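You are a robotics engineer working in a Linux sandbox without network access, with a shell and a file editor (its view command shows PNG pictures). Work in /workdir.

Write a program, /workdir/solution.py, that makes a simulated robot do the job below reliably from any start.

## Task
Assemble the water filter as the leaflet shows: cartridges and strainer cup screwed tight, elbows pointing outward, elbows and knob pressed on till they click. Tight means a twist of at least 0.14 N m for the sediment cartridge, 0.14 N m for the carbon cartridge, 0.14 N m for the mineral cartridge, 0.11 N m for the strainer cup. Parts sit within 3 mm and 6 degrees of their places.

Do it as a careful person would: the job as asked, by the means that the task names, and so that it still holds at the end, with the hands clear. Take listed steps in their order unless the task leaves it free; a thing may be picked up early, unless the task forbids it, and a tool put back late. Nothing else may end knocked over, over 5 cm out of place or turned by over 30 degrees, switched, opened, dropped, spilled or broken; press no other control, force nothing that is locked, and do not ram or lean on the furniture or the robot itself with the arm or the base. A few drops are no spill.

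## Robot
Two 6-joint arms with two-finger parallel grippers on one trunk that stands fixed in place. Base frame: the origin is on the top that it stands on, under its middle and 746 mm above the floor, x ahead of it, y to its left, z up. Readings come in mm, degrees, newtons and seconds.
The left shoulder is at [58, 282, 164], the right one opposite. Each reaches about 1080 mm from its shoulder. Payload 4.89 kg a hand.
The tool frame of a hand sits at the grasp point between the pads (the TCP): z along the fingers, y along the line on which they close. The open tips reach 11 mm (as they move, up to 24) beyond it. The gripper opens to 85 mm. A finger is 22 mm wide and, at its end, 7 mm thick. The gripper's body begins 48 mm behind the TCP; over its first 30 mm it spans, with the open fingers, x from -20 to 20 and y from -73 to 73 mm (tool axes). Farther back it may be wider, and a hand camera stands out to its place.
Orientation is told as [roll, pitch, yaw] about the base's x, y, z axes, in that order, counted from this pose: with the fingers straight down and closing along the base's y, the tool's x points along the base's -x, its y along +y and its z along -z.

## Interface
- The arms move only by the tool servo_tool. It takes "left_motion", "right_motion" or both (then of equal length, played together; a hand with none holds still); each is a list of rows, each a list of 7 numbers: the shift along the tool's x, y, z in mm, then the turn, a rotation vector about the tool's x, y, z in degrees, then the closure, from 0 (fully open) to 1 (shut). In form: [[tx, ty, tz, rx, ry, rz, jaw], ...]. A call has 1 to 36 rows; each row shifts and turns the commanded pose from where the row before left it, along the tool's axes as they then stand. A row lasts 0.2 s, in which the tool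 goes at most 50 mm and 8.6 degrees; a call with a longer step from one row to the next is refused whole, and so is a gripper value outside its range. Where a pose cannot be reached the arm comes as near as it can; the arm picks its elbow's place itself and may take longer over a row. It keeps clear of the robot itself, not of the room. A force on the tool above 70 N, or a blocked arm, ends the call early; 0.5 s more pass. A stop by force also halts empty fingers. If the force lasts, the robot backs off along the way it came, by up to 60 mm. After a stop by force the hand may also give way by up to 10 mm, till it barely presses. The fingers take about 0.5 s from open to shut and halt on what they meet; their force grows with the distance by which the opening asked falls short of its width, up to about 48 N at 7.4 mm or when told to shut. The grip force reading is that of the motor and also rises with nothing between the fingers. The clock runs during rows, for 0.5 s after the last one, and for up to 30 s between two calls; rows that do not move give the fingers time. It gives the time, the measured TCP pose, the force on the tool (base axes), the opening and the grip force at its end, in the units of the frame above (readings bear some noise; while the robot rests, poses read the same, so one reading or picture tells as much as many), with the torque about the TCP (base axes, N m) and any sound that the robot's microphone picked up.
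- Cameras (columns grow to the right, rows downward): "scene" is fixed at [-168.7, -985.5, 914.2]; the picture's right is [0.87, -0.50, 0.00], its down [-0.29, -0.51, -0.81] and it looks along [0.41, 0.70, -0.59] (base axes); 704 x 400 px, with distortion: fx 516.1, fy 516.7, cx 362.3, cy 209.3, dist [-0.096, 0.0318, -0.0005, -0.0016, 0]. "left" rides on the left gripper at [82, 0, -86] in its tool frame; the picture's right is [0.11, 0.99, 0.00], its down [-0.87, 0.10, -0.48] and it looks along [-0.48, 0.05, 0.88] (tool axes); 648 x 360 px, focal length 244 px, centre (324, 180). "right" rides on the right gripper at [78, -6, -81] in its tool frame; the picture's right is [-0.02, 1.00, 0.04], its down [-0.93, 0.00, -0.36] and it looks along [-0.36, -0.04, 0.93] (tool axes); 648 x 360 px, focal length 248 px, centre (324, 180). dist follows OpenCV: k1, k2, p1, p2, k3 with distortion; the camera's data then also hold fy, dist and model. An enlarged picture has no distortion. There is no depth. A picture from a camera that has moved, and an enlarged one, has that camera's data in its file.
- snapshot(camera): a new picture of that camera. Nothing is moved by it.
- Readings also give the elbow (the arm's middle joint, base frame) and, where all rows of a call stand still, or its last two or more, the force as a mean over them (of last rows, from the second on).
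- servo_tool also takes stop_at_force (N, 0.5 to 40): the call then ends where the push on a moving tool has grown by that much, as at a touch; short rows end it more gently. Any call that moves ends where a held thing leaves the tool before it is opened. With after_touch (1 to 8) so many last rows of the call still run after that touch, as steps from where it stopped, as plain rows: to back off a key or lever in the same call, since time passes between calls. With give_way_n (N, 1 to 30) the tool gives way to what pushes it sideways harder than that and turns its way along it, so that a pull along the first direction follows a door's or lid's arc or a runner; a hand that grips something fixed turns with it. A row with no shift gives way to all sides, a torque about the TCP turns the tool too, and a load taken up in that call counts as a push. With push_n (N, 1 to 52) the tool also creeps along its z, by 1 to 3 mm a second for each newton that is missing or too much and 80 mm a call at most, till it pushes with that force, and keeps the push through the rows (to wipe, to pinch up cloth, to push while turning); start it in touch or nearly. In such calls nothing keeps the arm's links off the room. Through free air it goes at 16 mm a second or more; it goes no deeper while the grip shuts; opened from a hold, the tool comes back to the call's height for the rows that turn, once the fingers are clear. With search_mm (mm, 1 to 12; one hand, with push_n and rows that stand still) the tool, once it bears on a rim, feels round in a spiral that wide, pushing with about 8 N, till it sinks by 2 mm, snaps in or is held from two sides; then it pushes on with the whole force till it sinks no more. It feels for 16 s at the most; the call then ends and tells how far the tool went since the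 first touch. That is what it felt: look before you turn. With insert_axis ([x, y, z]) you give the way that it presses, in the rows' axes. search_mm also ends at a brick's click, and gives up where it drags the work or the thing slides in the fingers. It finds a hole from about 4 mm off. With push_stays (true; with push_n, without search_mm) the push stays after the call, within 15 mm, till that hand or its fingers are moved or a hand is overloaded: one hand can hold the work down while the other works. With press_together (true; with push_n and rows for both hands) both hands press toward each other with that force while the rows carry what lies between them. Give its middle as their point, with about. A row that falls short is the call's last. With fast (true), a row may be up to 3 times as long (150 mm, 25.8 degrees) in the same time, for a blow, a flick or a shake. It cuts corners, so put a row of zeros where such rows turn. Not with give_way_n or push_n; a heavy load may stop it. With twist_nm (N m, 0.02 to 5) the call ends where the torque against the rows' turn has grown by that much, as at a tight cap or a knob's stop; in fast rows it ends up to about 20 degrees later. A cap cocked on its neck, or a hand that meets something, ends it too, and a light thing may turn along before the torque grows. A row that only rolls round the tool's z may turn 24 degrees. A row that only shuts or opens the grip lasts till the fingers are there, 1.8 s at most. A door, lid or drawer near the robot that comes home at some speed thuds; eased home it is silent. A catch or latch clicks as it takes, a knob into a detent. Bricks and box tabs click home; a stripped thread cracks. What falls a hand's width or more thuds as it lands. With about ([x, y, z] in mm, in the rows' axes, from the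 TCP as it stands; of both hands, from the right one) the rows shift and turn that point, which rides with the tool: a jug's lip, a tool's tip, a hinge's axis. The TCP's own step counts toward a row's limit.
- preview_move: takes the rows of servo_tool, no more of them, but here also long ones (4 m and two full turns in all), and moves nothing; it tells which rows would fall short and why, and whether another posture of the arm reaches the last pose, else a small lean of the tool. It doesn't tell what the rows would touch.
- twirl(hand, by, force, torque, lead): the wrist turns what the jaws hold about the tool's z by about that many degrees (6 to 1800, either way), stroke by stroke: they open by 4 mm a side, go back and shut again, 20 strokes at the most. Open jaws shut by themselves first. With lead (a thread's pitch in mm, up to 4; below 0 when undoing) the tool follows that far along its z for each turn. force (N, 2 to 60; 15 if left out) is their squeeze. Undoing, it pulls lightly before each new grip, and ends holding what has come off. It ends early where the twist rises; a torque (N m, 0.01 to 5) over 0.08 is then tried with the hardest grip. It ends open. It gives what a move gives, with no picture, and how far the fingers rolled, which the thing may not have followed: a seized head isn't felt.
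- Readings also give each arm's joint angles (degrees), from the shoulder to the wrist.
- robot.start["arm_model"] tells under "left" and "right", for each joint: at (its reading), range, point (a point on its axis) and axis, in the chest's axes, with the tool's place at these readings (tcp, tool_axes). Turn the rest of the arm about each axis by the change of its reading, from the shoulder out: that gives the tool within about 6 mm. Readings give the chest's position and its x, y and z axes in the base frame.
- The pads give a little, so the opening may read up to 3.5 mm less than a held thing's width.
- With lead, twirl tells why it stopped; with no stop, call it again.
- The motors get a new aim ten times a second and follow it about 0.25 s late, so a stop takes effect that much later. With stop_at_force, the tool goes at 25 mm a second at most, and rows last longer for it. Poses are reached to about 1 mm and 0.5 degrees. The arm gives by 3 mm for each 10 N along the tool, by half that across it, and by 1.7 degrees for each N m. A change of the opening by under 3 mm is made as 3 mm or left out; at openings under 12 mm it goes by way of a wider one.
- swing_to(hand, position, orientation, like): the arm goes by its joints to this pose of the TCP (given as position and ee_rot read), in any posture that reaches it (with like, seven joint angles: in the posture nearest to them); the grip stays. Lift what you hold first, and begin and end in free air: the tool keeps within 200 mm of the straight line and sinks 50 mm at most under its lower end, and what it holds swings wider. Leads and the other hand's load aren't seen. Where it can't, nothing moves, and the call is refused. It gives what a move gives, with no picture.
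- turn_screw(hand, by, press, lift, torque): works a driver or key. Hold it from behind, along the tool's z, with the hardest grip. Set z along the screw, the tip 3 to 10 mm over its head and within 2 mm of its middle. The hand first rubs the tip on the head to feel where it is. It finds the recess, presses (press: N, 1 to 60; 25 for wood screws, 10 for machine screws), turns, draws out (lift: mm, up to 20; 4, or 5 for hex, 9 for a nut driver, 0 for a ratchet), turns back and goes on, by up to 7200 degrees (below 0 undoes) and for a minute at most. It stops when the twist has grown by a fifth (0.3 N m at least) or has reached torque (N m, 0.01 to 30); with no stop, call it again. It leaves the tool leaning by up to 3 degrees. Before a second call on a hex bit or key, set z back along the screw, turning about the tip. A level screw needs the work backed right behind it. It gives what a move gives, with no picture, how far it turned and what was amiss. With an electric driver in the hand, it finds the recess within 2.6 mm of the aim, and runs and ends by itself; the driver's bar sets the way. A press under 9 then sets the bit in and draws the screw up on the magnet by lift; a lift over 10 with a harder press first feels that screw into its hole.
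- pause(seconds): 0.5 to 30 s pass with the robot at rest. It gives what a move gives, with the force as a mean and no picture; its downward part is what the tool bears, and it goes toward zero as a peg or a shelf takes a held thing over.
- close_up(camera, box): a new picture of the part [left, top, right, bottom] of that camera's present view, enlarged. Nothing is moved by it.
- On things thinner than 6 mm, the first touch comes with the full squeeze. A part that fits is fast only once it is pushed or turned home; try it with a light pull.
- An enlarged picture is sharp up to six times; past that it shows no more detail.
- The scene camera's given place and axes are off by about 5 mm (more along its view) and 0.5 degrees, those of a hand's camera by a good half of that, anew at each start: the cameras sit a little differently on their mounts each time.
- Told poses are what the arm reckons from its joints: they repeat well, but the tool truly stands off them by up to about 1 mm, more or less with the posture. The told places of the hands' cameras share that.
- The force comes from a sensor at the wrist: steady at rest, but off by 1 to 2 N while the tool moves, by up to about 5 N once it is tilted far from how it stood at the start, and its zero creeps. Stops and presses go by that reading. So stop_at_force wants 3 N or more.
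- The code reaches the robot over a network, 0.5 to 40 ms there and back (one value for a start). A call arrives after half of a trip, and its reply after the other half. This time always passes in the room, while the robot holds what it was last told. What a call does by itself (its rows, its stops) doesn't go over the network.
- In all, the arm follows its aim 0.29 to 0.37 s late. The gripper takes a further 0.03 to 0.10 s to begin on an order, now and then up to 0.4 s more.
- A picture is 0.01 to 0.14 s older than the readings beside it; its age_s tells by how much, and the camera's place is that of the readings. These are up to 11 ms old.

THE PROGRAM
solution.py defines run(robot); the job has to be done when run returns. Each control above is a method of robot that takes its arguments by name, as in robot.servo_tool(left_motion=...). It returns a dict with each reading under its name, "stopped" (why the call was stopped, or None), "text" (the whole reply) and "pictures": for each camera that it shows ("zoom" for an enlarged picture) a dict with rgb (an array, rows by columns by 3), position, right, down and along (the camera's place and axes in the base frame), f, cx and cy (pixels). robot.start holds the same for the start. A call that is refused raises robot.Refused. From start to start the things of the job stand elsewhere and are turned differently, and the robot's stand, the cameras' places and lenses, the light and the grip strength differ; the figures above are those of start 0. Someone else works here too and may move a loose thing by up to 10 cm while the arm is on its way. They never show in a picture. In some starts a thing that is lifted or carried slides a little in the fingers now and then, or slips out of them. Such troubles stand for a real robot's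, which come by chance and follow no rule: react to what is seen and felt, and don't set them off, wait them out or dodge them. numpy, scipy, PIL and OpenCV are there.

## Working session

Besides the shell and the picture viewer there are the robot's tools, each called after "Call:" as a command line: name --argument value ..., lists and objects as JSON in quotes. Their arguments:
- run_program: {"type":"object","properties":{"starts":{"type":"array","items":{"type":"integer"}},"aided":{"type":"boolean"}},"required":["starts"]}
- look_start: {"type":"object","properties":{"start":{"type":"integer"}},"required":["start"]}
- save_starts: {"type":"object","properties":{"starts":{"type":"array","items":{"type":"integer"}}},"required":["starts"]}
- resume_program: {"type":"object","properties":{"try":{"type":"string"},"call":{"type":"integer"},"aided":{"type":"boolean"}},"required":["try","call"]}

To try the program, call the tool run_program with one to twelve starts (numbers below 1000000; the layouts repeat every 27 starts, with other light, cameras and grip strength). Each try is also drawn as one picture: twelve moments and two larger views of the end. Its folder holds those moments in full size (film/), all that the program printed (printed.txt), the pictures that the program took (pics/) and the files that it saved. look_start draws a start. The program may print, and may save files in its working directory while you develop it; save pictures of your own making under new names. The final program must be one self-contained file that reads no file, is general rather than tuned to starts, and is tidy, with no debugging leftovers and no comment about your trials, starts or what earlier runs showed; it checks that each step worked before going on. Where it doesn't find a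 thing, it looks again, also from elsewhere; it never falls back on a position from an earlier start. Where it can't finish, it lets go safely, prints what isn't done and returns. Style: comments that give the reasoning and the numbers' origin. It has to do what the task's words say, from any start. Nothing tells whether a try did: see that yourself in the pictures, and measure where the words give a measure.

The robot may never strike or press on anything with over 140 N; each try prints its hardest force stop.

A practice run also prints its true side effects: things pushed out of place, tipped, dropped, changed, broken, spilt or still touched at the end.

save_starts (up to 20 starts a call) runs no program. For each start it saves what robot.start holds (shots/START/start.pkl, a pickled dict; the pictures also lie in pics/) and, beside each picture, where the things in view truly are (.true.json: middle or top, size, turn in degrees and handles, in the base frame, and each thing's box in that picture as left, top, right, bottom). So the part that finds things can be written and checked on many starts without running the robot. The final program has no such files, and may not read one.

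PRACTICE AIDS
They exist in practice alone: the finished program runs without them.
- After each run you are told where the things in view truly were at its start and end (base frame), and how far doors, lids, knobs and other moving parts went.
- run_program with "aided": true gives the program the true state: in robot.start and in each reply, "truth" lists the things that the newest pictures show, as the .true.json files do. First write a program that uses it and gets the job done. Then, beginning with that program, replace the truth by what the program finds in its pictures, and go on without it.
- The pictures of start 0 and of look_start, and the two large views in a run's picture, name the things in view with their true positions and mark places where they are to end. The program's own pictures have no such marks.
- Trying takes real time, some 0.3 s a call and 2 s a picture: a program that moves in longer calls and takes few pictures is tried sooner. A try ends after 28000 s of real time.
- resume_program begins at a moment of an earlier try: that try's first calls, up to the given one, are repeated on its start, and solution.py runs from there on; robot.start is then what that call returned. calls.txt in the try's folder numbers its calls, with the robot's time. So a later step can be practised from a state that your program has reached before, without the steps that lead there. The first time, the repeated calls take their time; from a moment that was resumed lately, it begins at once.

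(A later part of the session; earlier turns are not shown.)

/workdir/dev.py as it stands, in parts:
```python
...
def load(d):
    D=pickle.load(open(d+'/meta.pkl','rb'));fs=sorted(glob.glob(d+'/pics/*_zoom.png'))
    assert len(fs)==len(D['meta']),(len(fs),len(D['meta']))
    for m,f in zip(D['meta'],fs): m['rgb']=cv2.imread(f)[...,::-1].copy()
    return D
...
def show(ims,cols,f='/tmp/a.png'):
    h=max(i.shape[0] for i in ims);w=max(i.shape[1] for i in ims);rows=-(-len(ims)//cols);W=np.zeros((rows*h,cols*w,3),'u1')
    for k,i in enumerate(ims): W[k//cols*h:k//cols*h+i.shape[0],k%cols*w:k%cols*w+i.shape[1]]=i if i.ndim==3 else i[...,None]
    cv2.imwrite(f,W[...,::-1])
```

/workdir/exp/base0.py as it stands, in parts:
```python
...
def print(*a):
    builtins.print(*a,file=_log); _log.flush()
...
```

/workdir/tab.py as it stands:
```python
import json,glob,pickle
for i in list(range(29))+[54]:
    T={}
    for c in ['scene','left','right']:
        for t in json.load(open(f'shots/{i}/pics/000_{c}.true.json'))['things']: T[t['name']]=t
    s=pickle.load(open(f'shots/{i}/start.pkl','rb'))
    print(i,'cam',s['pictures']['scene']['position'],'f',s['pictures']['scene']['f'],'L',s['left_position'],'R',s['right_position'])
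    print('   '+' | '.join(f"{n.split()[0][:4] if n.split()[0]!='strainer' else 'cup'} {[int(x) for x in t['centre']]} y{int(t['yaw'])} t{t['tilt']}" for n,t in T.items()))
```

```bash
cd /workdir && cat src/d_room.py src/e_arms.py exp/collect.py dev.py
```

```text
# ---------------------------------------------------------------------------
# Keeping clear: what one arm must not meet, and ways round it
# ---------------------------------------------------------------------------

SELF_MARGIN = 22.0  # preview_move reports a shortfall from about this near to the other links
CEILING = 765.0  # a shelf hangs on the wall from about 780 mm up
FAR = 3000.0


def resting_joints(swivel=0.0):
    """Folded back over its own foot with the hand turned outward, an arm leaves the table free."""
    return np.array([swivel, -45.0, 105.0, 60.0, 150.0, 0.0])


def robot_stand():
    """The fixed parts of the robot: the arms' feet on their plates, and the mast between them."""
    here = pose()
    solids = [drum(here, 64, -20, 60), drum(here, 50, 0, 110),
              block(here, (-120, -38, 85), (85, 38, 122)),
              rod(110 * Z, np.array([-220.0, 0, 820]), 42)]
    for hand in HANDS:
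        foot = pose(place=MIRROR[hand] @ ARM_ROOT * [1, 1, 0])
        solids += [drum(foot, 64 + SELF_MARGIN, 0, 250), drum(foot, 78 + SELF_MARGIN, 0, 50),
                   block(foot, (-100, -100, -20), (100, 100, 2))]
    return solids


class Room:
    """What stands round one arm: the things on the table, the robot and the other arm."""

    def __init__(self, hand, things, lenses, other_joints):
        self.hand, self.lens, self.other_joints = hand, lenses[hand], other_joints
        other = OTHER[hand]
        tool = tool_pose(other, other_joints)
        solids = [rod(a, b, radius + SELF_MARGIN) for a, b, radius in arm_links(other, other_joints)]
        for solid in [drum(tool, 40, -200, -96)] + [
                block(tool, low, high) for low, high, _ in gripper_boxes(85, lenses[other])]:
            solid.skin = SELF_MARGIN
            solids.append(solid)
        solids.append(block(pose(), (250, -FAR, CEILING), (FAR, FAR, FAR)))
        self.obstacles = Obstacles(things + solids + robot_stand())
        self.grippers = {}

    def gripper(self, opening):
        key = round(opening * 2) / 2
        if key not in self.grippers:
            self.grippers[key] = gripper_points(key, self.lens)
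        return self.grippers[key]

    def gap(self, joints, opening, load=None):
        """The least room left round arm, gripper and load (balls in the tool's axes)."""
        if joints is None:
            return -FAR
        links, tool = arm_links(self.hand, joints), tool_pose(self.hand, joints)
        gap = self.obstacles.gap(link_balls(links[3:]))
        if gap < -SELF_MARGIN:
            return gap
        gripper = self.gripper(opening)
        own_arm = Obstacles([rod(a, b, radius + SELF_MARGIN - 4) for a, b, radius in links[:4]])
        fingers = gripper[:, 3] == 0
        for group in (gripper[fingers], gripper[~fingers], load):
            if group is not None:
                balls = np.c_[carry(tool, group[:, :3]), group[:, 3]]
                gap = min(gap, self.obstacles.gap(balls, max(gap, 0)), own_arm.gap(balls, 30))
        return gap

    def gap_at(self, tool, opening, load=None):
        return self.gap(joints_for(self.hand, tool), opening, load)

    def leg_is_clear(self, start, goal, opening, load):
        """Whether turning the joints evenly from start to goal keeps 12 mm of room, which covers
        the corners that the arm cuts. Near an end that has less, that end's room has to do."""
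        ends = [tool_pose(self.hand, joints) for joints in (start, goal)]
        length = (np.linalg.norm(ends[1][:3, 3] - ends[0][:3, 3])
                  + 2.5 * np.abs(goal - start).max())  # a degree moves the camera about 2.5 mm
        first, last = (min(self.gap(joints, opening, load), 12) - 1 for joints in (start, goal))
        shares = spaced(0, 1, 18 / max(length, 1))[1:-1]
        return all(self.gap(start + share * (goal - start), opening, load)
                   >= min(12, first + 0.05 * share * length, last + 0.05 * (1 - share) * length)
                   for share in np.r_[shares[::4], np.delete(shares, np.s_[::4])])

    def route(self, start, goal, opening, load=None):
        """Joint waypoints from start to goal, as low as the things in between allow; or None."""
        def raised(joints, height):
            tool = tool_pose(self.hand, joints)
            above = joints_for(self.hand, shifted(tool, max(height - tool[2, 3], 0) * Z))
            return joints if above is None else above

        def is_clear(way):
            free = min(self.gap(way[0], opening, load), self.gap(way[-1], opening, load), 8) - 0.5
            return (all(self.gap(joints, opening, load) >= free for joints in way[1:-1])
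                    and all(self.leg_is_clear(a, b, opening, load) for a, b in zip(way, way[1:])))

        def ways():
            lowest = min(tool_pose(self.hand, joints)[2, 3] for joints in (start, goal))
            yield [start, goal]
            for height in np.arange(lowest + 40, 420, 40):
                yield [start, raised(start, height), raised(goal, height), goal]
            # Last, a detour by a third waypoint, drawn ever farther from the direct way.
            dice = np.random.default_rng(0)
            for spread in np.linspace(8, 40, 150):
                height = dice.uniform(lowest, 400)
                a, b = raised(start, height), raised(goal, height)
                between = a + dice.uniform(0, 1, 6) * (b - a) + dice.normal(0, spread, 6)
                if joints_for(self.hand, tool_pose(self.hand, between)) is not None:
                    yield [start, a, np.clip(between, JOINT_LOW, JOINT_HIGH), b, goal]

        return next(filter(is_clear, ways()), None)


# ---------------------------------------------------------------------------
# Driving the arms
# ---------------------------------------------------------------------------

FULL_OPENING = 85.0
ROWS_PER_CALL = 36


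class Setback(Exception):
    """A step did not work out; the caller gets clear, looks again and retries."""


class Arms:
    """The robot's controls and its latest readings."""

    def __init__(self, robot):
        self.robot = robot
        self.readings = dict(robot.start)
        self.asked_opening = {hand: min(self.opening(hand), FULL_OPENING) for hand in HANDS}

    def call(self, control, **arguments):
        try:
            reply = getattr(self.robot, control)(**arguments)
        except self.robot.Refused as refusal:
            raise Setback(f"{control} was refused: {refusal}") from refusal
        self.readings.update(reply)
        return reply

    def tool(self, hand):
        turn = Rotation.from_euler("xyz", self.readings[f"{hand}_ee_rot"], degrees=True)
        return pose(turn.as_matrix() @ DOWN, self.readings[f"{hand}_position"])

    def joints(self, hand):
        """Reckoned from the pose where that works, since the angles read to 0.1 degree only."""
        joints = joints_for(hand, self.tool(hand))
        return np.delete(self.readings[f"{hand}_joint angles"], 2) if joints is None else joints

    def opening(self, hand):
        return self.readings[f"{hand}_gripper_width"]

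    def force(self, hand):
        return np.array(self.readings[f"{hand}_contact_force"])

    def torque(self, hand):
        return np.array(self.readings[f"{hand}_torque"])

    def rows(self, hand, poses):
        jaw = float(np.clip(1 - self.asked_opening[hand] / FULL_OPENING, 0, 1))
        steps = [inverse(a) @ b for a, b in zip(poses, poses[1:])]
        return [np.r_[step[:3, 3], turn_vector(step[:3, :3]), jaw].tolist() for step in steps]

    def follow(self, hand, poses, still=2, **options):
        """Goes through the poses, the first being the present one. Rows are steps from the pose
        last commanded, so a few still rows let the arm settle till its reading equals that."""
        rows = self.rows(hand, list(poses) + [poses[-1]] * still)
        for first in range(0, len(rows), ROWS_PER_CALL):
            motion = {f"{hand}_motion": rows[first:first + ROWS_PER_CALL]}
            reply = self.call("servo_tool", **motion, **options)
            if reply["stopped"]:
                break
        return reply

    def line(self, hand, goal, step=20.0, turn=6.0, **options):
        """Straight to a pose, by at most `step` mm and `turn` degrees a row."""
        return self.follow(hand, straight(self.tool(hand), goal, step, turn), **options)

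    def shift(self, hand, by, step=20.0, **options):
        return self.line(hand, shifted(self.tool(hand), by), step, **options)

    def jaws(self, hand, opening):
        self.asked_opening[hand] = min(opening, FULL_OPENING)
        return self.follow(hand, [self.tool(hand)])

    def reaches(self, hand, poses):
        """Whether the robot itself holds these poses, taken in turn from here, to be in reach."""
        picks = np.unique(np.linspace(0, len(poses) - 1, ROWS_PER_CALL).round().astype(int))
        rows = self.rows(hand, [self.tool(hand)] + [poses[i] for i in picks])
        return "fall short" not in self.call("preview_move", **{f"{hand}_motion": rows})["text"]


def straight(start, goal, step, turn):
    shift = goal[:3, 3] - start[:3, 3]
    spin = turn_vector(goal[:3, :3] @ start[:3, :3].T)
    count = max(1, math.ceil(max(np.linalg.norm(shift) / step, np.linalg.norm(spin) / turn)))
    return [pose(rot(spin, share * np.linalg.norm(spin)) @ start[:3, :3],
                 start[:3, 3] + share * shift) for share in np.linspace(0, 1, count + 1)]


def poses_along(hand, way, step=42.0, turn=8.0):
    """Tool poses a row apart along joint waypoints. The first and last row of each leg are
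    halved, so that the arm neither jerks its load nor cuts the corner."""
    poses = [tool_pose(hand, way[0])]
    for start, goal in zip(way, way[1:]):
        shares = np.linspace(0, 1, 61)
        fine = [tool_pose(hand, start + share * (goal - start)) for share in shares]
        steps = [inverse(a) @ b for a, b in zip(fine, fine[1:])]
        used = np.cumsum([0] + [max(np.linalg.norm(s[:3, 3]) / step,
                                    np.linalg.norm(turn_vector(s[:3, :3])) / turn) for s in steps])
        if used[-1] > 1e-3:
            marks = spaced(0, used[-1], 1)
            marks = np.unique(np.r_[marks[1:], marks[1] / 2, used[-1] - marks[1] / 2])
            poses += [tool_pose(hand, start + share * (goal - start))
                      for share in np.interp(marks, used, shares)]
    return poses

import pickle,time
class Bot(Arms):
    def __init__(s,robot):
        Arms.__init__(s,robot);s.meta=[];r=s.readings
        s.mount={h:inverse(s.tool(h))@s.camT(r['pictures'][h]) for h in HANDS}; s.f={h:r['pictures'][h]['f'] for h in HANDS}
    def camT(s,p): return pose(np.c_[p['right'],p['down'],p['along']],p['position'])
    def room(s,h):
        things=[block(pose(),(-FAR,-FAR,-FAR),(FAR,FAR,135)),block(pose(),(590,-FAR,-FAR),(FAR,FAR,FAR)),block(pose(),(490,-330,0),(FAR,440,200)),block(pose(),(530,-330,0),(FAR,440,275))]
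        return Room(h,things,{k:s.mount[k][:3,3] for k in HANDS},s.joints(OTHER[h]))
    def goq(s,h,q1):
        t=time.time();way=s.room(h).route(s.joints(h),q1,85);t=time.time()-t
        if way is None: print('no route',h,q1,file=LOG);return False
        P=poses_along(h,way)
        if len(P)>1 and not s.reaches(h,P): print('preview',h,q1,file=LOG);return False
        r=s.follow(h,P,still=3)
        print(h,'err',round(np.linalg.norm(s.tool(h)[:3,3]-P[-1][:3,3]),1),len(way),round(t,2),r['stopped'],file=LOG);return True
    def view(s,h,eye,target,yaw):
        d=unit(np.array(target,float)-eye); M=s.mount[h]
        ray=M[:3,:3]@unit(np.array([0,-.21,1]));room=s.room(h)
        for back in(0,30,60):
          for dy in (0,15,-15,30,-30,60,-60):
            R=rot(Z,yaw+dy)@DOWN; R=turn_onto(R@ray,d)@R
            q=joints_for(h,pose(R,eye+d*back-R@M[:3,3]))
            if room.gap(q,85)>5 and s.goq(h,q):
                if dy or back: print('  alt',dy,back,file=LOG)
                return
        print('no view',h,eye,file=LOG)
    def shoot(s,h,pts,mmpp,tag):
        C=s.tool(h)@s.mount[h]; q=carry(inverse(C),pts); uv=q[:,:2]/q[:,2:]*s.f[h]+[324,180]
        lo=np.maximum(uv.min(0),0);hi=np.minimum(uv.max(0),[648,360])
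        zoom=np.clip(q[:,2].mean()/s.f[h]/mmpp,1,6)
        n=np.ceil((hi-lo)/(np.array([648,360])/zoom)).astype(int); sz=(hi-lo)/n
        for i in range(n[0]):
            for j in range(n[1]):
                a=lo+sz*[i,j]; box=[*np.maximum(a-1,0),*np.minimum(a+sz+1,[648,360])]
                p=s.robot.close_up(camera=h,box=[float(x) for x in box])['pictures']['zoom']
                s.meta.append(dict({k:v for k,v in p.items() if k!='rgb'},tag=tag,hand=h,tool=s.tool(h),q=s.joints(h),qo=s.joints(OTHER[h]),w=s.opening(h),box=box,pts=np.array(pts)))
def run(robot):
    global LOG; LOG=open('log.txt','w'); t0=time.time()
    b=Bot(robot); truth={t['name']:t for t in robot.start['truth']}
    for h in HANDS:
        T=b.tool(h);T[2,3]=max(T[2,3],330); b.line(h,T,still=0); T[0,3]=400; T[1,3]=SIDE[h]*max(250,abs(T[1,3])); b.line(h,T,40)
    b.goq('right',resting_joints())
    m=np.array(truth['filter manifold']['centre']);m[2]=0
    for h in HANDS:
        sg=SIDE[h]
        if h=='left':
            b.view(h,np.array([290,40,450.]),[300,40,0],0)
            b.shoot(h,lattice([60,560],[-260,340],[0]),1.2,'over')
            truth.update({t['name']:t for t in robot.snapshot(camera=h)['truth']})
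            b.view(h,np.array([290,40,420.]),[520,40,60],0)
            b.shoot(h,np.r_[lattice([400],[-330,430],[0]),lattice([600],[-330,430],[260])],9,'leaf')
        M=pose(rot(Z,truth['filter manifold']['yaw']),m); mp=carry(M,lattice([-145,145],[-80,80],[30]))
        for k,(e,yaw) in enumerate([([0,0,300],-90),([0,150,300],-20),([-110,0,300],10),([60,0,330],90)]):
            b.view(h,m+MIRROR[h]@np.array(e,float),m+30*Z,yaw*sg); b.shoot(h,mp,9,'cal%d'%k)
        c=np.array([300,m[1]+sg*225,0]); reg=c+lattice([-290,270] if sg>0 else [-200,260],[-200,200],[0])
        for k,(e,yaw) in enumerate([([40,-210,420],80),([170,30,420],80),([10,0,450],80)]):
            b.view(h,c+MIRROR[h]@np.array(e,float),c,yaw*sg); b.shoot(h,reg,1.0 if sg>0 else 0.6,'scan%d'%k); b.shoot(h,mp,9,'cal%d'%(k+4))
            truth.update({t['name']:t for t in robot.snapshot(camera=h)['truth']})
        if h=='left': b.goq(h,resting_joints())
    pickle.dump(dict(meta=b.meta,truth=truth,mount=b.mount),open('meta.pkl','wb'))
    print('real',time.time()-t0,file=LOG);LOG.close()
import pickle,glob,numpy as np,cv2,json
def load(d):
    D=pickle.load(open(d+'/meta.pkl','rb'));fs=sorted(glob.glob(d+'/pics/*_zoom.png'))
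    assert len(fs)==len(D['meta']),(len(fs),len(D['meta']))
    for m,f in zip(D['meta'],fs): m['rgb']=cv2.imread(f)[...,::-1].copy()
    return D
def ortho(ms,xr,yr,z,mmpp):
    xs=np.arange(xr[1],xr[0],-mmpp);ys=np.arange(yr[1],yr[0],-mmpp);out=np.zeros((len(xs),len(ys),3),'u1')
    P=np.stack([*np.meshgrid(xs,ys,indexing='ij'),np.full(out.shape[:2],z)],-1)
    for p in ms:
        q=(P-p['position'])@np.c_[p['right'],p['down'],p['along']]
        u=(p['cx']+p['f']*q[...,0]/q[...,2]-.5).astype('f4');v=(p['cy']+p['f']*q[...,1]/q[...,2]-.5).astype('f4')
        ok=(u>=0)&(v>=0)&(u<=647)&(v<=359); out[ok]=cv2.remap(p['rgb'],u,v,cv2.INTER_LINEAR)[ok]
    return out
def show(ims,cols,f='/tmp/a.png'):
    h=max(i.shape[0] for i in ims);w=max(i.shape[1] for i in ims);rows=-(-len(ims)//cols);W=np.zeros((rows*h,cols*w,3),'u1')
    for k,i in enumerate(ims): W[k//cols*h:k//cols*h+i.shape[0],k%cols*w:k%cols*w+i.shape[1]]=i if i.ndim==3 else i[...,None]
    cv2.imwrite(f,W[...,::-1])
```

```bash
cd /workdir && cat exp/base0.py && cat exp/e1.py && ls exp runs && python3 -c "
import json,glob
for f in sorted(glob.glob('shots/0/pics/*scene*.true.json')):
    d=json.load(open(f))
    print(json.dumps(d)[:3500])
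"
```

```text
import math, time, pickle
import numpy as np
from scipy.spatial.transform import Rotation
DOWN=np.diag([-1.,1.,-1.])
def rot(axis,deg):
    a=np.asarray(axis,float); return Rotation.from_rotvec(a/np.linalg.norm(a)*math.radians(deg)).as_matrix()
X,Y,Z=np.eye(3)
def pose(R,p):
    T=np.eye(4);T[:3,:3]=R;T[:3,3]=p;return T
class Bot:
    def __init__(s,robot):
        s.robot=robot; s.r=dict(robot.start); s.jaw={h:0.0 for h in('left','right')}
    def T(s,h):
        return pose(Rotation.from_euler('xyz',s.r[h+'_ee_rot'],degrees=True).as_matrix()@DOWN,s.r[h+'_position'])
    def call(s,name,**k):
        r=getattr(s.robot,name)(**k); s.r.update(r); return r
    def rows(s,h,T1,step=40,turn=7.5):
        T0=s.T(h); rv=Rotation.from_matrix(T0[:3,:3].T@T1[:3,:3]).as_rotvec(degrees=True); d=T1[:3,3]-T0[:3,3]
        n=max(1,math.ceil(max(np.linalg.norm(d)/step,np.linalg.norm(rv)/turn)))
        R=T0[:3,:3];out=[]
        for i in range(n):
            out.append([*map(float,R.T@d/n),*map(float,rv/n),s.jaw[h]]); R=R@Rotation.from_rotvec(rv/n,degrees=True).as_matrix()
        return out
    def go(s,h,p,R=None,step=40,turn=7.5,**k):
        T1=pose(s.T(h)[:3,:3] if R is None else R,p)
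        rows=s.rows(h,T1,step,turn)
        for i in range(0,len(rows),36):
            r=s.call('servo_tool',**{h+'_motion':rows[i:i+36]},**k)
            if r['stopped']: break
        T=s.T(h)
        print('go',h,np.round(p,1),'err',np.round(T[:3,3]-p,1),round(np.degrees(Rotation.from_matrix(T[:3,:3].T@T1[:3,:3]).magnitude()),2),'F',r[h+'_contact_force'],'w',r[h+'_gripper_width'],r['stopped'])
        return r
    def grip(s,h,w):
        s.jaw[h]=float(np.clip(1-w/85,0,1)); r=s.call('servo_tool',**{h+'_motion':[[0,0,0,0,0,0,s.jaw[h]]]*2})
        print('grip',h,w,r[h+'_gripper_width'],r[h+'_grip_force'],r[h+'_contact_force']); return r
from PIL import Image
import sys,builtins
_log=open('log.txt','w')
def print(*a):
    builtins.print(*a,file=_log); _log.flush()
def camT(p): return pose(np.c_[p['right'],p['down'],p['along']],p['position'])
def zoom(b,h,P,rad,name):
    if h not in b.mount:
        p=b.call('snapshot',camera=h)['pictures'][h]; b.mount[h]=(np.linalg.inv(b.T(h))@camT(p),p['f'])
    M,f=b.mount[h]; C=b.T(h)@M; q=C[:3,:3].T@(np.array(P,float)-C[:3,3]); u=324+f*q[0]/q[2]; v=180+f*q[1]/q[2]; r=max(30,f*rad/q[2])
    box=[max(0,u-1.8*r),max(0,v-r),min(648,u+1.8*r),min(360,v+r)]
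    try: p=b.call('close_up',camera=h,box=[float(round(x)) for x in box])['pictures']['zoom']
    except Exception as e: print(name,e); return
    pickle.dump(dict(p,L=b.T('left'),R=b.T('right'),qL=b.r['left_joint angles'],qR=b.r['right_joint angles'],wL=b.r['left_gripper_width'],wR=b.r['right_gripper_width']),open(name+'.pkl','wb')); Image.fromarray(p['rgb']).save(name+'.png'); return p
Bot.mount={}
def look(b,h,P,dist,az,tilt):
    """camera's line of sight: tilt from straight down, heading az"""
    R=rot(Z,az)@rot(Y,25-tilt)@DOWN
    d=rot(Z,az)@rot(Y,-tilt)@(-Z); c=np.array(P,float)-dist*d
    b.go(h,c-R@np.array([80,0,-83.]),R); b.call('pause',seconds=1.0)
STD=('clock','left_','right_','chest','left j','right j')
def extra(r): return [l for l in r['text'].split('\n') if not l.startswith(STD)]
def rep(b,h,r,tag,thing=None):
    t=[(t['centre'],t['yaw'],t['tilt']) for t in (b.call('snapshot',camera=h)['truth'] if thing else []) if thing in t['name'] or 'manif' in t['name']]
    print(tag,'t',r['clock'],r[h+'_position'],r[h+'_ee_rot'],'F',r[h+'_contact_force'],'M',r[h+'_torque'],'w',r[h+'_gripper_width'],r[h+'_grip_force'],'|',r['stopped'],extra(r),t)
def tip(w): return math.sqrt(57.15**2-(w/2-5.5)**2)-32.6
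def run(robot):
    global LOG; LOG=open('log.txt','w'); t0=time.time()
    b=Bot(robot)
    for h in HANDS:
        T=b.T(h);T[2,3]=max(T[2,3],330); b.goq(h,joints_for(h,T))
        b.goq(h,joints_for(h,pose(DOWN,[340,SIDE[h]*290,330])))
    b.goq('right',np.array([0,-45,105,60,150,0.]))
    h='left'
    b.goq(h,joints_for(h,pose(DOWN,[340,100,300])))
    rng=np.random.default_rng(0);out=[];q0=joints_for(h,b.T(h))
    while len(out)<900:
        p=[rng.uniform(-20,300),rng.uniform(-400,450),rng.uniform(20,300)]
        a=rng.uniform(0,360);R=rot(rot(Z,a)@X,rng.choice([0,rng.uniform(0,70)]))@rot(Z,rng.uniform(0,360))@DOWN
        q1=joints_for(h,pose(R,p))
        if q1 is None: continue
        ts=1-np.linspace(1,0,37)**2
        P=[tool_pose(h,q0+(q1-q0)*t) for t in ts]
        rows=[[*d[:3,3],*turn_vector(d[:3,:3]),0] for d in [inverse(a)@c for a,c in zip(P,P[1:])]]
        r=robot.preview_move(left_motion=np.array(rows).tolist()); out.append((q0,q1,r['text']))
    pickle.dump((out,b.q('right'),b.mount),open('prev.pkl','wb'))
    print(time.time()-t0,file=LOG)
    for p,R in (([130,130,170],rot(Z,60)@rot(Y,75)@DOWN),([170,0,200],rot(Y,65)@DOWN)):
        b.goq(h,joints_for(h,pose(R,p))); robot.snapshot(camera=h)
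    LOG.close()
exp:
base0.py
bot1.py
collect.py
e1.py

runs:
003_start7
004_start7
005_start7
006_start7
007_start7
008_start0
008_start1
008_start17
009_start0
009_start17
010_start3
011_start0
011_start1
011_start10
011_start12
011_start17
011_start2
011_start3
011_start4
011_start5
011_start6
011_start8
011_start9
{"time_s": 0.0, "things": [{"name": "filter manifold", "centre": [309.0, -2.0, 20.0], "size": [274.0, 149.0, 52.0], "yaw": -70.0, "tilt": 0, "foot_top_z": [-6.0, 46.0], "box": [278, 221, 387, 283]}, {"name": "mesh strainer", "centre": [475.0, -176.0, 11.0], "size": [15.0, 15.0, 33.0], "yaw": 179.0, "tilt": 0, "foot_top_z": [-6.0, 28.0], "box": [415, 253, 421, 266]}, {"name": "sediment cartridge", "centre": [324.0, 240.0, 28.0], "size": [50.0, 50.0, 114.0], "yaw": 23.0, "tilt": 90, "foot_top_z": [-1.0, 57.0], "box": [281, 180, 302, 200]}, {"name": "carbon cartridge", "centre": [422.0, 214.0, 28.0], "size": [50.0, 50.0, 114.0], "yaw": -57.0, "tilt": 90, "foot_top_z": [-1.0, 57.0]}, {"name": "mineral cartridge", "centre": [220.0, 213.0, 61.0], "size": [50.0, 50.0, 114.0], "yaw": -12.0, "tilt": 0, "foot_top_z": [4.0, 118.0], "box": [260, 177, 280, 217]}, {"name": "strainer cup", "centre": [299.0, -188.0, 21.0], "size": [35.0, 35.0, 44.0], "yaw": 100.0, "tilt": 93, "foot_top_z": [2.0, 40.0], "box": [352, 274, 374, 294]}, {"name": "red elbow", "centre": [465.0, -276.0, 5.0], "size": [35.0, 24.0, 39.0], "yaw": -78.0, "tilt": 94, "foot_top_z": [-10.0, 21.0], "box": [428, 279, 448, 294]}, {"name": "blue elbow", "centre": [396.0, -221.0, 14.0], "size": [35.0, 24.0, 39.0], "yaw": 94.0, "tilt": 94, "foot_top_z": [-1.0, 30.0], "box": [394, 273, 412, 288]}, {"name": "flow knob", "centre": [247.0, -242.0, 17.0], "size": [31.0, 31.0, 27.0], "yaw": 75.0, "tilt": 0, "foot_top_z":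 [4.0, 31.0], "box": [348, 298, 361, 314]}, {"name": "water filter leaflet", "centre": [591.0, 4.0, 127.0], "size": [420.0, 193.0, 265.0], "yaw": -86.0, "tilt": 0, "foot_top_z": [-6.0, 260.0], "box": [351, 158, 493, 267]}, {"name": "cartridge board", "centre": [305.0, 219.0, 3.0], "size": [93.0, 249.0, 18.0], "yaw": -86.0, "tilt": 0, "foot_top_z": [-6.0, 12.0], "box": [254, 197, 297, 228]}]}
```

```bash
cd /workdir && python3 -c "
from dev import *
D=load('runs/011_start0')
for i,m in enumerate(D['meta']): print(i,m['hand'],m['tag'],round(m['f']),end=' | ')
ms=[m for m in D['meta'] if m['tag'] in('over','leaf','cal0')]
show([m['rgb'] for m in ms][:6],2)
"
```

```text
0 left over 418 | 1 left over 418 | 2 left leaf 282 | 3 left cal0 332 | 4 left cal1 388 | 5 left cal2 544 | 6 left cal3 350 | 7 left scan0 775 | 8 left scan0 775 | 9 left scan0 775 | 10 left scan0 775 | 11 left cal4 693 | 12 left scan1 493 | 13 left scan1 493 | 14 left cal5 973 | 15 left scan2 459 | 16 left scan2 459 | 17 left cal6 881 | 18 right cal0 333 | 19 right cal1 519 | 20 right cal2 400 | 21 right cal3 355 | 22 right scan0 782 | 23 right scan0 776 | 24 right scan0 782 | 25 right scan0 776 | 26 right cal4 883 | 27 right scan1 737 | 28 right scan1 732 | 29 right scan1 737 | 30 right scan1 732 | 31 right cal5 963 | 32 right scan2 1046 | 33 right scan2 1034 | 34 right scan2 1035 | 35 right scan2 1046 | 36 right scan2 1034 | 37 right scan2 1035 | 38 right cal6 1000 | 
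```

View /tmp/a.png

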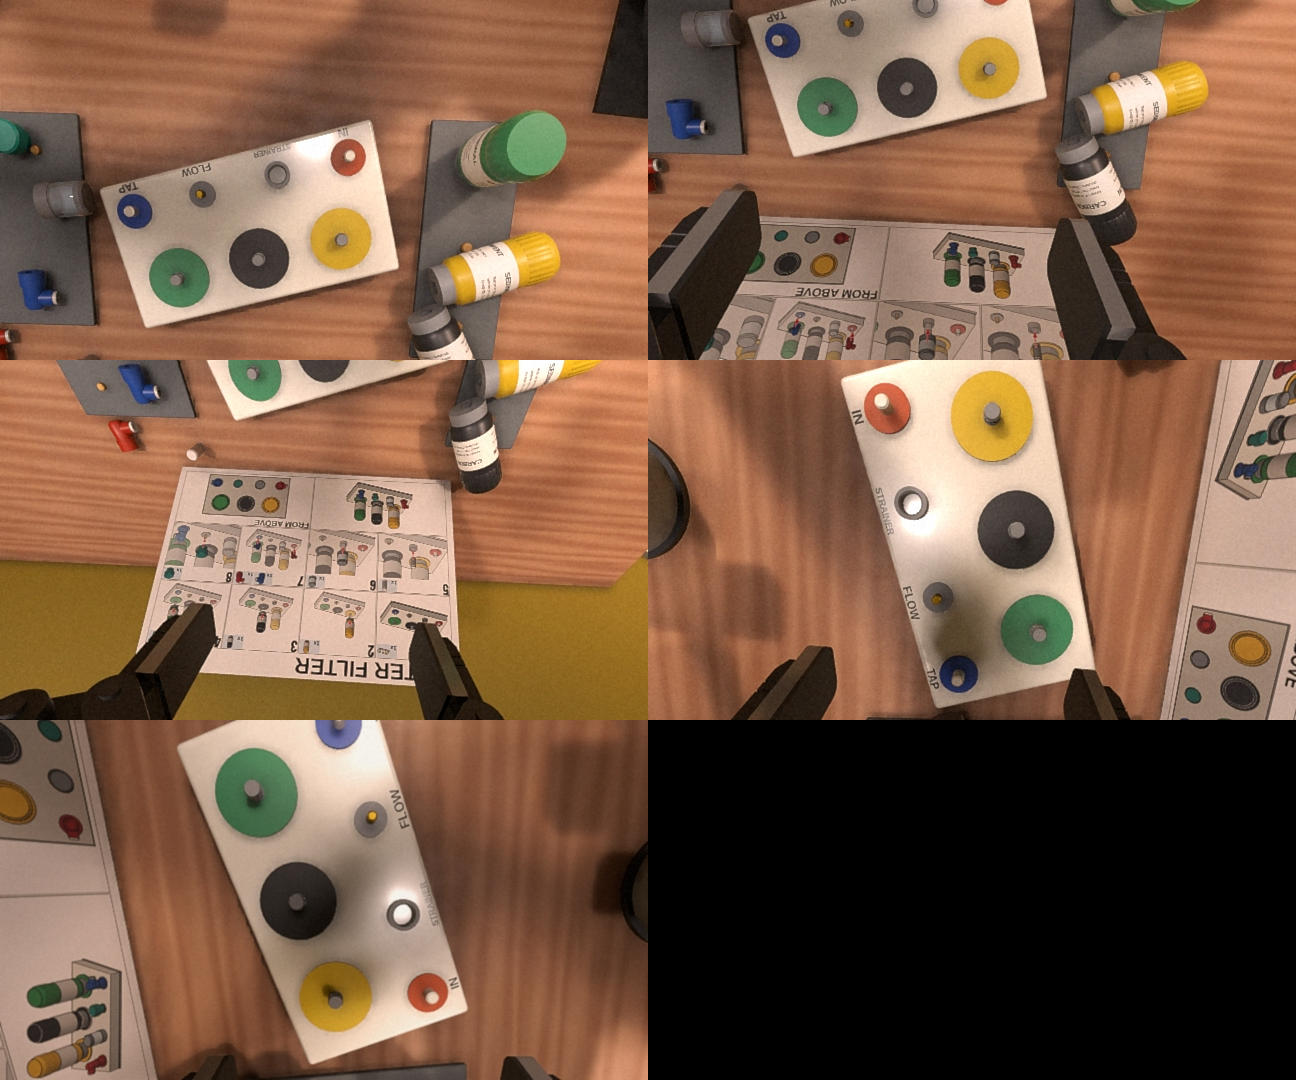

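```bash
cd /workdir && python3 tab.py 2>&1 | cut -c1-230 | head -32; cat runs/007_start7/log.txt | cut -c1-330 | head -60
```

```text
0 cam [-168.7 -985.5  914.2] f 516.1 L [565.8, 277.8, 309.4] R [696.8, -368.2, 256.2]
   filt [309, -2, 20] y-70 t0 | mesh [475, -176, 11] y179 t0 | sedi [324, 240, 28] y23 t90 | carb [422, 214, 28] y-57 t90 | mine [220, 213, 61] y-12 t0 | cup [299, -188, 21] y100 t93 | red [465, -276, 5] y-78 t94 | blue [396, -221
1 cam [ 97.6 701.9 639.9] f 516.1 L [558.5, 51.8, 297.5] R [444.7, -342.4, 350.7]
   filt [212, -68, 25] y178 t0 | mesh [291, -269, 25] y-180 t0 | sedi [228, 225, 67] y131 t0 | carb [330, 246, 34] y-116 t90 | mine [151, 177, 33] y153 t89 | cup [259, -217, 26] y-165 t92 | red [163, -205, 19] y-153 t94 | blue [36
2 cam [  13.4 -716.7  378.4] f 511.0 L [446.4, 472.8, 349.7] R [560.3, -28.9, 302.9]
   filt [250, 117, 22] y3 t0 | mesh [295, -39, 22] y-8 t0 | sedi [259, 354, 60] y87 t0 | carb [410, 252, 20] y-51 t90 | mine [179, 290, 27] y-43 t98 | cup [368, -37, 22] y-62 t92 | red [448, -101, 7] y82 t94 | blue [421, -177, 7] 
3 cam [-95.   -1.3 841.2] f 333.7 L [532.4, 175.8, 307.2] R [519.5, -211.2, 347.1]
   filt [290, 2, 20] y81 t0 | mesh [276, -278, 20] y119 t0 | sedi [174, 224, 28] y76 t90 | carb [274, 297, 28] y103 t90 | mine [390, 217, 28] y179 t90 | cup [223, -161, 21] y-17 t92 | red [280, -225, 14] y-125 t94 | blue [357, -28
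4 cam [ -13.5 -754.8  412. ] f 516.1 L [591.8, 370.8, 345.2] R [558.0, -57.7, 341.9]
   filt [279, 88, 24] y85 t0 | mesh [404, -92, 15] y4 t0 | sedi [347, 333, 31] y-10 t90 | carb [426, 301, 62] y83 t0 | mine [268, 283, 31] y-180 t90 | cup [302, -60, 15] y81 t92 | red [333, -189, 18] y-172 t94 | blue [440, -144, 9
5 cam [   3.6 -708.8  429.2] f 496.0 L [644.2, 436.0, 337.2] R [552.9, -95.6, 262.7]
   filt [327, 51, 16] y-7 t0 | mesh [226, -71, 16] y-118 t0 | sedi [359, 311, 24] y170 t90 | carb [444, 381, 24] y167 t90 | mine [244, 322, 24] y59 t90 | cup [460, -149, 12] y91 t180 | red [419, -115, 6] y60 t116 | blue [309, -79,
6 cam [   8.4   36.2 1018.3] f 349.8 L [551.6, 219.7, 280.5] R [558.6, -352.6, 344.8]
   filt [310, -25, 18] y-12 t0 | mesh [466, -254, 18] y48 t0 | sedi [291, 234, 59] y32 t0 | carb [370, 206, 27] y31 t90 | mine [176, 115, 17] y-113 t90 | cup [321, -192, 19] y-63 t92 | red [513, -224, 3] y157 t94 | blue [508, -275
7 cam [  63.7    4.2 1053.2] f 417.1 L [678.7, 342.9, 262.4] R [624.1, -221.7, 252.7]
   filt [288, 72, 18] y75 t0 | mesh [383, -122, 18] y168 t0 | sedi [395, 320, 59] y76 t0 | carb [309, 317, 59] y-7 t0 | mine [262, 275, 27] y79 t90 | cup [322, -172, 19] y72 t92 | red [368, -229, 12] y78 t94 | blue [395, -181, 12]
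8 cam [  47.8    1.7 1061.9] f 412.6 L [587.8, 459.9, 266.6] R [560.6, 5.3, 314.2]
   filt [275, 138, 16] y180 t0 | mesh [432, -131, 7] y-142 t0 | sedi [324, 385, 24] y-125 t90 | carb [437, 288, 15] y-157 t90 | mine [224, 314, 23] y24 t90 | cup [344, -25, 8] y1 t92 | red [396, -202, 3] y-67 t94 | blue [324, -91,
9 cam [ -2.  804.1 483.2] f 496.0 L [512.2, 228.2, 274.8] R [519.6, -211.6, 347.6]
   filt [294, 21, 24] y177 t0 | mesh [283, -200, 24] y-113 t0 | sedi [310, 207, 32] y176 t91 | carb [446, 271, 31] y180 t90 | mine [199, 211, 28] y118 t96 | cup [425, -234, 20] y97 t180 | red [372, -268, 18] y109 t95 | blue [324, 
10 cam [  -6.7 -189.4 1062.1] f 412.3 L [468.6, 434.6, 304.6] R [653.3, -282.4, 271.9]
   filt [282, 137, 20] y177 t0 | mesh [339, -82, 20] y-44 t0 | sedi [252, 353, 57] y61 t0 | carb [368, 272, 20] y-58 t90 | mine [171, 312, 28] y41 t90 | cup [431, -83, 17] y51 t107 | red [265, -76, 15] y77 t94 | blue [426, -149, 1
11 cam [  -5.3 -207.3  970.7] f 381.0 L [550.4, 107.4, 341.2] R [463.8, -316.2, 281.7]
   filt [241, -5, 16] y-173 t0 | mesh [240, -336, 16] y174 t0 | sedi [256, 232, 24] y-85 t90 | carb [378, 134, 15] y-79 t90 | mine [178, 178, 24] y63 t90 | cup [250, -213, 17] y-7 t92 | red [224, -271, 10] y-19 t94 | blue [378, -1
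12 cam [ 38.6 820.7 495.7] f 521.3 L [510.3, 233.2, 286.5] R [629.6, -305.6, 347.0]
   filt [251, -28, 21] y-14 t0 | mesh [411, -231, 12] y-83 t0 | sedi [310, 181, 26] y-24 t98 | carb [401, 193, 28] y148 t90 | mine [202, 257, 58] y-55 t0 | cup [308, -254, 21] y157 t92 | red [377, -159, 6] y-19 t94 | blue [391, -2
13 cam [ -68.2   95.9 1038.9] f 353.2 L [635.0, 271.1, 303.2] R [639.3, -272.1, 257.8]
   filt [289, -14, 15] y-101 t0 | mesh [354, -266, 15] y-139 t0 | sedi [457, 246, 14] y4 t90 | carb [361, 163, 23] y59 t90 | mine [135, 164, 14] y-60 t90 | cup [279, -210, 15] y9 t92 | red [204, -156, 1] y-110 t94 | blue [379, -29
14 cam [ 178.3 -748.8  441.9] f 491.6 L [480.8, 289.4, 284.8] R [575.9, -177.4, 310.6]
   filt [337, 28, 20] y5 t0 | mesh [383, -183, 20] y13 t0 | sedi [355, 293, 28] y-11 t90 | carb [477, 272, 19] y6 t90 | mine [197, 141, 19] y78 t90 | cup [340, -72, 11] y54 t91 | red [477, -192, 5] y50 t94 | blue [336, -191, 14] y
15 cam [  -96.2 -1146.4   573.1] f 511.0 L [520.0, 211.5, 353.2] R [535.6, -305.4, 343.9]
   filt [316, -1, 22] y157 t0 | mesh [377, -193, 22] y-78 t0 | sedi [277, 209, 30] y134 t90 | carb [381, 224, 30] y133 t90 | cup [459, -186, 13] y-76 t92 | red [409, -267, 17] y-33 t94 | blue [459, -234, 7] y-72 t94 | flow [250, -
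go left [678.7 342.9 340. ] err [-0.2 -0.4  0.5] 0.0 F [-0.2, 0.1, -1.0] w 85.0 None
go right [ 624.1 -221.7  340. ] err [-0.5 -0.1 -0.3] 0.0 F [0.2, -0.1, -0.5] w 85.0 None
go left [395 320 300] err [-0.4  0.4  0.3] 0.1 F [-0.3, 0.4, -0.6] w 85.0 None
go right [ 400 -330  300] err [ 0.3 -0.2 -0.5] 0.14 F [0.3, 0.6, -0.8] w 85.0 None
go left [395 320 105] err [-1.1  0.1  0.2] 0.1 F [-0.1, 0.2, 0.0] w 85.0 None
go left [395 320 102] err [ 0.8 -0.3  0.3] 0.0 F [-0.3, 0.3, 0.2] w 85.0 None
grip left 42 49.7 53.7 [-1.8, 0.4, 2.8]
grip t 10.6 [395.9, 319.5, 102.9] [0.0, 0.0, 0.0] F [-1.8, 0.4, 2.8] M [-0.06, -0.12, -0.01] w 49.7 53.7 | None [] [([288.0, 72.0, 18.0], 75.0, 0), ([395.0, 320.0, 59.0], 77.0, 0)]
go left [395 320 240] err [-1.2  0.  -0.6] 0.1 F [-0.1, 0.5, -2.4] w 49.7 None
lift t 12.1 [393.8, 320.0, 239.4] [0.0, 0.1, 0.0] F [-0.1, 0.5, -2.4] M [-0.05, 0.01, -0.01] w 49.7 54.3 | None [] [([288.0, 72.0, 18.0], 75.0, 0), ([393.0, 320.0, 196.0], 77.0, 0)]
go left [239.9  -2.  229.8] err [ 0.8 -0.4 -0.8] 0.0 F [-0.2, 0.1, -2.7] w 49.7 None
go left [239.9  -2.  149.8] err [-0.1  0.9 -0.3] 0.0 F [0.0, 0.0, -2.2] w 49.7 None
go left [239.9  -2.  146.8] err [ 0.7 -0.2  0. ] 0.0 F [-0.2, -0.2, -2.3] w 49.7 None
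above t 16.5 [240.6, -2.2, 146.8] [0.0, 0.0, 0.0] F [-0.2, -0.2, -2.3] M [0.02, -0.03, 0.01] w 49.7 54.4 | None [] [([288.0, 72.0, 18.0], 75.0, 0), ([239.0, -2.0, 103.0], 77.0, 0)]
go left [239.9  -2.  124.8] err [-0.2 -0.2 16.5] 0.22 F [-1.8, -1.6, -5.2] w 49.7 stopped in row 7 (left hand): the force on the tool changed by as much as was asked; the commanded pose now lies on the row's line, as far along as the tool got
touch t 18.5 [239.7, -2.2, 141.3] [-0.1, -0.2, 0.0] F [-1.8, -1.6, -5.2] M [-0.07, -0.3, 0.01] w 49.7 54.1 | stopped in row 7 (left hand): the force on the tool changed by as much as was asked; the commanded pose now lies on the row's line, as far along as the tool got ["stopped in row 7 (left hand): the force on the tool change
search t 35.8 [242.0, -3.7, 141.9] [0.6, -0.8, 2.0] F [2.8, 4.0, 3.7] M [0.35, -0.31, -0.03] w 49.7 53.6 | None ['the left tool went since the first touch: [1.8, -1.1, 0.5]'] [([289.0, 71.0, 18.0], 75.0, 0), ([240.0, -3.0, 98.0], 79.0, 2)]
twirl t 78.7 [237.4, -4.3, 133.9] [-0.1, 0.0, -178.1] F [0.3, 0.5, -0.7] M [-0.07, 0.04, 0.0] w 73.5 0.1 | None ['fingers rolled: 720.0', 'strokes: 5'] [([288.0, 71.0, 18.0], 76.0, 0), ([238.0, -3.0, 90.0], 79.0, 0)]
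twirl t 102.9 [237.1, -2.5, 134.0] [-0.4, 0.7, -79.4] F [-0.8, 0.7, -1.0] M [-0.08, -0.11, 0.0] w 73.1 0.0 | the twist at the wrist rose to the torque asked for ['fingers rolled: 62.0', 'strokes: 3', 'stopped: the twist at the wrist rose to the torque asked for'] [([293.0, 70.0, 18.0], 69.0, 0), ([236.0, 2.0, 89.0], 10.0, 0)]
grip left 70 70.0 0.0 [-0.6, 0.9, -0.7]
go left [239.9  -2.  229.8] err [-0.3  0.5 -0.7] 0.1 F [-0.2, 0.8, -1.4] w 70.0 None
off t 105.2 [239.6, -1.5, 229.1] [-0.4, 0.6, -79.4] F [-0.2, 0.8, -1.4] M [-0.09, -0.03, 0.0] w 70.0 0.0 | None [] [([293.0, 70.0, 18.0], 69.0, 0), ([236.0, 2.0, 89.0], 10.0, 0)]
go left [400 330 300] err [-0.6 -0.1  0.2] 0.1 F [-0.1, -0.6, -0.1] w 70.0 None
grip right 40 39.5 0.1 [0.4, 0.3, -0.4]
go right [ 383 -122  100] err [-0.6  0.   0.3] 0.22 F [0.5, 0.5, -0.2] w 39.5 None
go right [ 383 -122   44] err [ 0.8  0.2 -0.2] 0.22 F [0.1, 0.1, -0.2] w 39.5 None
grip right 12 14.3 17.2 [0.3, 0.2, -0.4]
grip t 114.1 [383.7, -121.7, 44.4] [0.0, -0.3, 0.0] F [0.3, 0.2, -0.4] M [-0.05, 0.03, -0.02] w 14.3 17.2 | None [] [([293.0, 70.0, 18.0], 69.0, 0), ([383.0, -121.0, 18.0], 168.0, 0)]
go right [ 383 -122  200] err [ 0.2 -0.7  0.3] 0.14 F [0.3, 0.4, -0.2] w 14.3 None
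go right [322.8  23.6 226.6] err [ 0.7  0.1 -0.5] 0.32 F [0.2, 0.3, -0.2] w 14.3 None
go right [322.8  23.6  88.6] err [-0.5 -0.1 -0.4] 0.22 F [-0.4, -0.2, -0.3] w 14.3 None
go right [322.8  23.6  84.6] err [0.7 0.2 0.3] 0.22 F [-0.1, 0.4, -0.4] w 14.3 None
above t 123.2 [323.5, 23.8, 84.9] [-0.1, 0.0, 165.2] F [-0.1, 0.4, -0.4] M [-0.06, 0.0, -0.02] w 14.3 17.7 | None [] [([293.0, 70.0, 18.0], 69.0, 0), ([326.0, 24.0, 59.0], -27.0, 0)]
go right [322.8  23.6  61.6] err [ 0.7  0.3 20.6] 0.1 F [0.0, 0.4, 0.3] w 14.3 stopped in row 5 (right hand): the force on the tool changed by as much as was asked; the commanded pose now lies on the row's line, as far along as the tool got
touch t 124.7 [323.5, 23.9, 82.2] [-0.1, -0.1, 165.2] F [0.0, 0.4, 0.3] M [-0.04, 0.04, -0.02] w 14.3 17.4 | stopped in row 5 (right hand): the force on the tool changed by as much as was asked; the commanded pose now lies on the row's line, as far along as the tool got ["stopped in row 5 (right hand): the force on the tool chan
grip right 30 29.7 0.1 [-0.1, 0.3, 0.1]
go right [322.8  23.6 226.6] err [-0.9 -0.5  0.1] 0.14 F [0.0, 0.1, -0.1] w 29.7 None
off t 127.4 [321.9, 23.1, 226.7] [-0.1, 0.0, 165.1] F [0.0, 0.1, -0.1] M [-0.03, 0.01, -0.03] w 29.7 0.0 | None [] [([293.0, 70.0, 18.0], 69.0, 0), ([271.0, 35.0, 35.0], -32.0, 90)]
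grip right 55 54.9 0.0 [0.4, 0.2, 0.1]
go right [ 300 -234  200] err [-0.1  0.6  0.7] 0.44 F [0.0, 0.8, -0.3] w 54.9 None
go right [ 263 -234  100] err [-0.8 -0.3  0.6] 0.22 F [-0.3, 0.5, 0.1] w 54.9 None
go right [ 263 -234   36] err [-0.1  0.  -0.6] 0.1 F [0.0, 0.4, -0.1] w 54.9 None
grip right 0 30.8 56.0 [0.0, 0.3, 0.1]
grip t 135.1 [262.8, -234.1, 35.6] [-0.3, 0.3, 89.8] F [0.0, 0.3, 0.1] M [-0.04, 0.0, -0.02] w 30.8 56.0 | None [] [([293.0, 70.0, 18.0], 69.0, 0), ([264.0, -234.0, 15.0], 57.0, 0)]
go right [ 300 -234  220] err [ 0.6 -0.5  0.3] 0.14 F [0.0, 0.3, -0.5] w 30.8 None
go right [342.4  96.5 229.8] err [-0.3  0.9 -0.8] 0.17 F [0.2, 0.5, -0.5] w 30.8 None
go right [342.4  96.5  83.8] err [-0.1 -0.6  0.2] 0.22 F [-0.1, 0.5, -0.2] w 30.8 None
go right [342.4  96.5  79.8] err [-0.1  0.2  0.1] 0.36 F [0.2, 0.3, -0.5] w 30.8 None
above t 141.9 [342.3, 96.7, 79.9] [0.3, 0.2, 165.0] F [0.2, 0.3, -0.5] M [-0.04, 0.02, -0.02] w 30.8 55.7 | None [] [([293.0, 70.0, 18.0], 69.0, 0), ([342.0, 97.0, 58.0], 131.0, 0)]
go right [342.4  96.5  57.8] err [-0.2  0.3 20.4] 0.1 F [0.1, 0.1, 0.1] w 30.8 stopped in row 5 (right hand): the force on the tool changed by as much as was asked; the commanded pose now lies on the row's line, as far along as the tool got
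touch t 143.4 [342.2, 96.8, 78.2] [0.3, 0.1, 165.0] F [0.1, 0.1, 0.1] M [-0.02, 0.0, -0.01] w 30.8 56.3 | stopped in row 5 (right hand): the force on the tool changed by as much as was asked; the commanded pose now lies on the row's line, as far along as the tool got ["stopped in row 5 (right hand): the force on the tool changed
push t 144.7 [342.1, 96.8, 78.2] [0.3, 0.2, 165.0] F [-0.8, -0.5, 4.8] M [-0.12, 0.03, -0.02] w 30.8 55.9 | None [] [([293.0, 70.0, 18.0], 69.0, 0), ([342.0, 98.0, 56.0], 131.0, 0)]
push t 145.9 [342.1, 96.9, 78.1] [0.4, 0.2, 165.0] F [-1.9, -1.9, 9.4] M [-0.13, 0.01, -0.03] w 30.8 55.4 | None [] [([293.0, 70.0, 18.0], 69.0, 0), ([342.0, 98.0, 56.0], 131.0, 0)]
push t 147.2 [342.1, 96.9, 78.1] [0.4, 0.3, 165.0] F [-2.9, -2.8, 14.5] M [-0.2, 0.02, -0.04] w 30.8 56.1 | None [] [([293.0, 70.0, 18.0], 69.0, 0), ([342.0, 98.0, 56.0], 131.0, 0)]
push t 148.5 [342.1, 97.0, 78.1] [0.5, 0.3, 165.0] F [-3.7, -3.8, 19.2] M [-0.27, 0.02, -0.05] w 30.8 56.1 | None [] [([293.0, 70.0, 18.0], 69.0, 0), ([342.0, 98.0, 56.0], 131.0, 0)]
push t 149.8 [342.1, 97.1, 78.1] [0.5, 0.4, 165.0] F [-4.6, -4.7, 24.2] M [-0.34, 0.02, -0.05] w 30.8 55.2 | None [] [([293.0, 70.0, 18.0], 69.0, 0), ([342.0, 98.0, 56.0], 131.0, 1)]
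push t 151.1 [342.2, 97.0, 78.1] [0.3, 0.3, 165.0] F [-6.1, -3.2, 28.5] M [-0.29, 0.07, -0.05] w 30.8 55.9 | None [] [([293.0, 70.0, 18.0], 69.0, 0), ([342.0, 98.0, 56.0], 131.0, 0)]
push t 152.3 [342.1, 97.2, 78.0] [0.6, 0.5, 165.0] F [-6.4, -6.3, 33.4] M [-0.47, 0.04, -0.06] w 30.8 55.6 | None [] [([293.0, 70.0, 18.0], 69.0, 0), ([342.0, 98.0, 56.0], 131.0, 1)]
push t 153.6 [342.1, 97.3, 77.8] [0.4, 0.4, 165.0] F [-7.5, -4.8, 37.4] M [-0.39, 0.14, -0.04] w 30.8 56.2 | None [] [([293.0, 70.0, 18.0], 69.0, 0), ([342.0, 98.0, 56.0], 131.0, 1)]
grip right 50 50.4 0.0 [-0.2, 0.2, 0.0]
```

```bash
cd /workdir && ls runs/007_start7 runs/011_start0 | head -40; cat runs/007_start7/printed.txt | head -20; cat runs/007_start7/*.txt | tail -5 | cut -c1-300
```

```text
runs/007_start7:
calls.txt
film
film.png
log.txt
pics
printed.txt
solution.py

runs/011_start0:
calls.txt
film
film.png
log.txt
meta.pkl
pics
printed.txt
solution.py
push t 152.3 [342.1, 97.2, 78.0] [0.6, 0.5, 165.0] F [-6.4, -6.3, 33.4] M [-0.47, 0.04, -0.06] w 30.8 55.6 | None [] [([293.0, 70.0, 18.0], 69.0, 0), ([342.0, 98.0, 56.0], 131.0, 1)]
push t 153.6 [342.1, 97.3, 77.8] [0.4, 0.4, 165.0] F [-7.5, -4.8, 37.4] M [-0.39, 0.14, -0.04] w 30.8 56.2 | None [] [([293.0, 70.0, 18.0], 69.0, 0), ([342.0, 98.0, 56.0], 131.0, 1)]
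grip right 50 50.4 0.0 [-0.2, 0.2, 0.0]
go right [342.4  96.5 229.8] err [  0.7  -1.5 -15.8] 0.45 F [-0.1, 0.3, -0.4] w 50.4 None
off t 156.8 [343.1, 95.0, 214.0] [0.0, 0.2, 165.0] F [-0.1, 0.3, -0.4] M [-0.04, 0.0, -0.03] w 50.4 0.0 | None [] [([293.0, 70.0, 18.0], 69.0, 0), ([310.0, 138.0, 45.0], -52.0, 180)]
```

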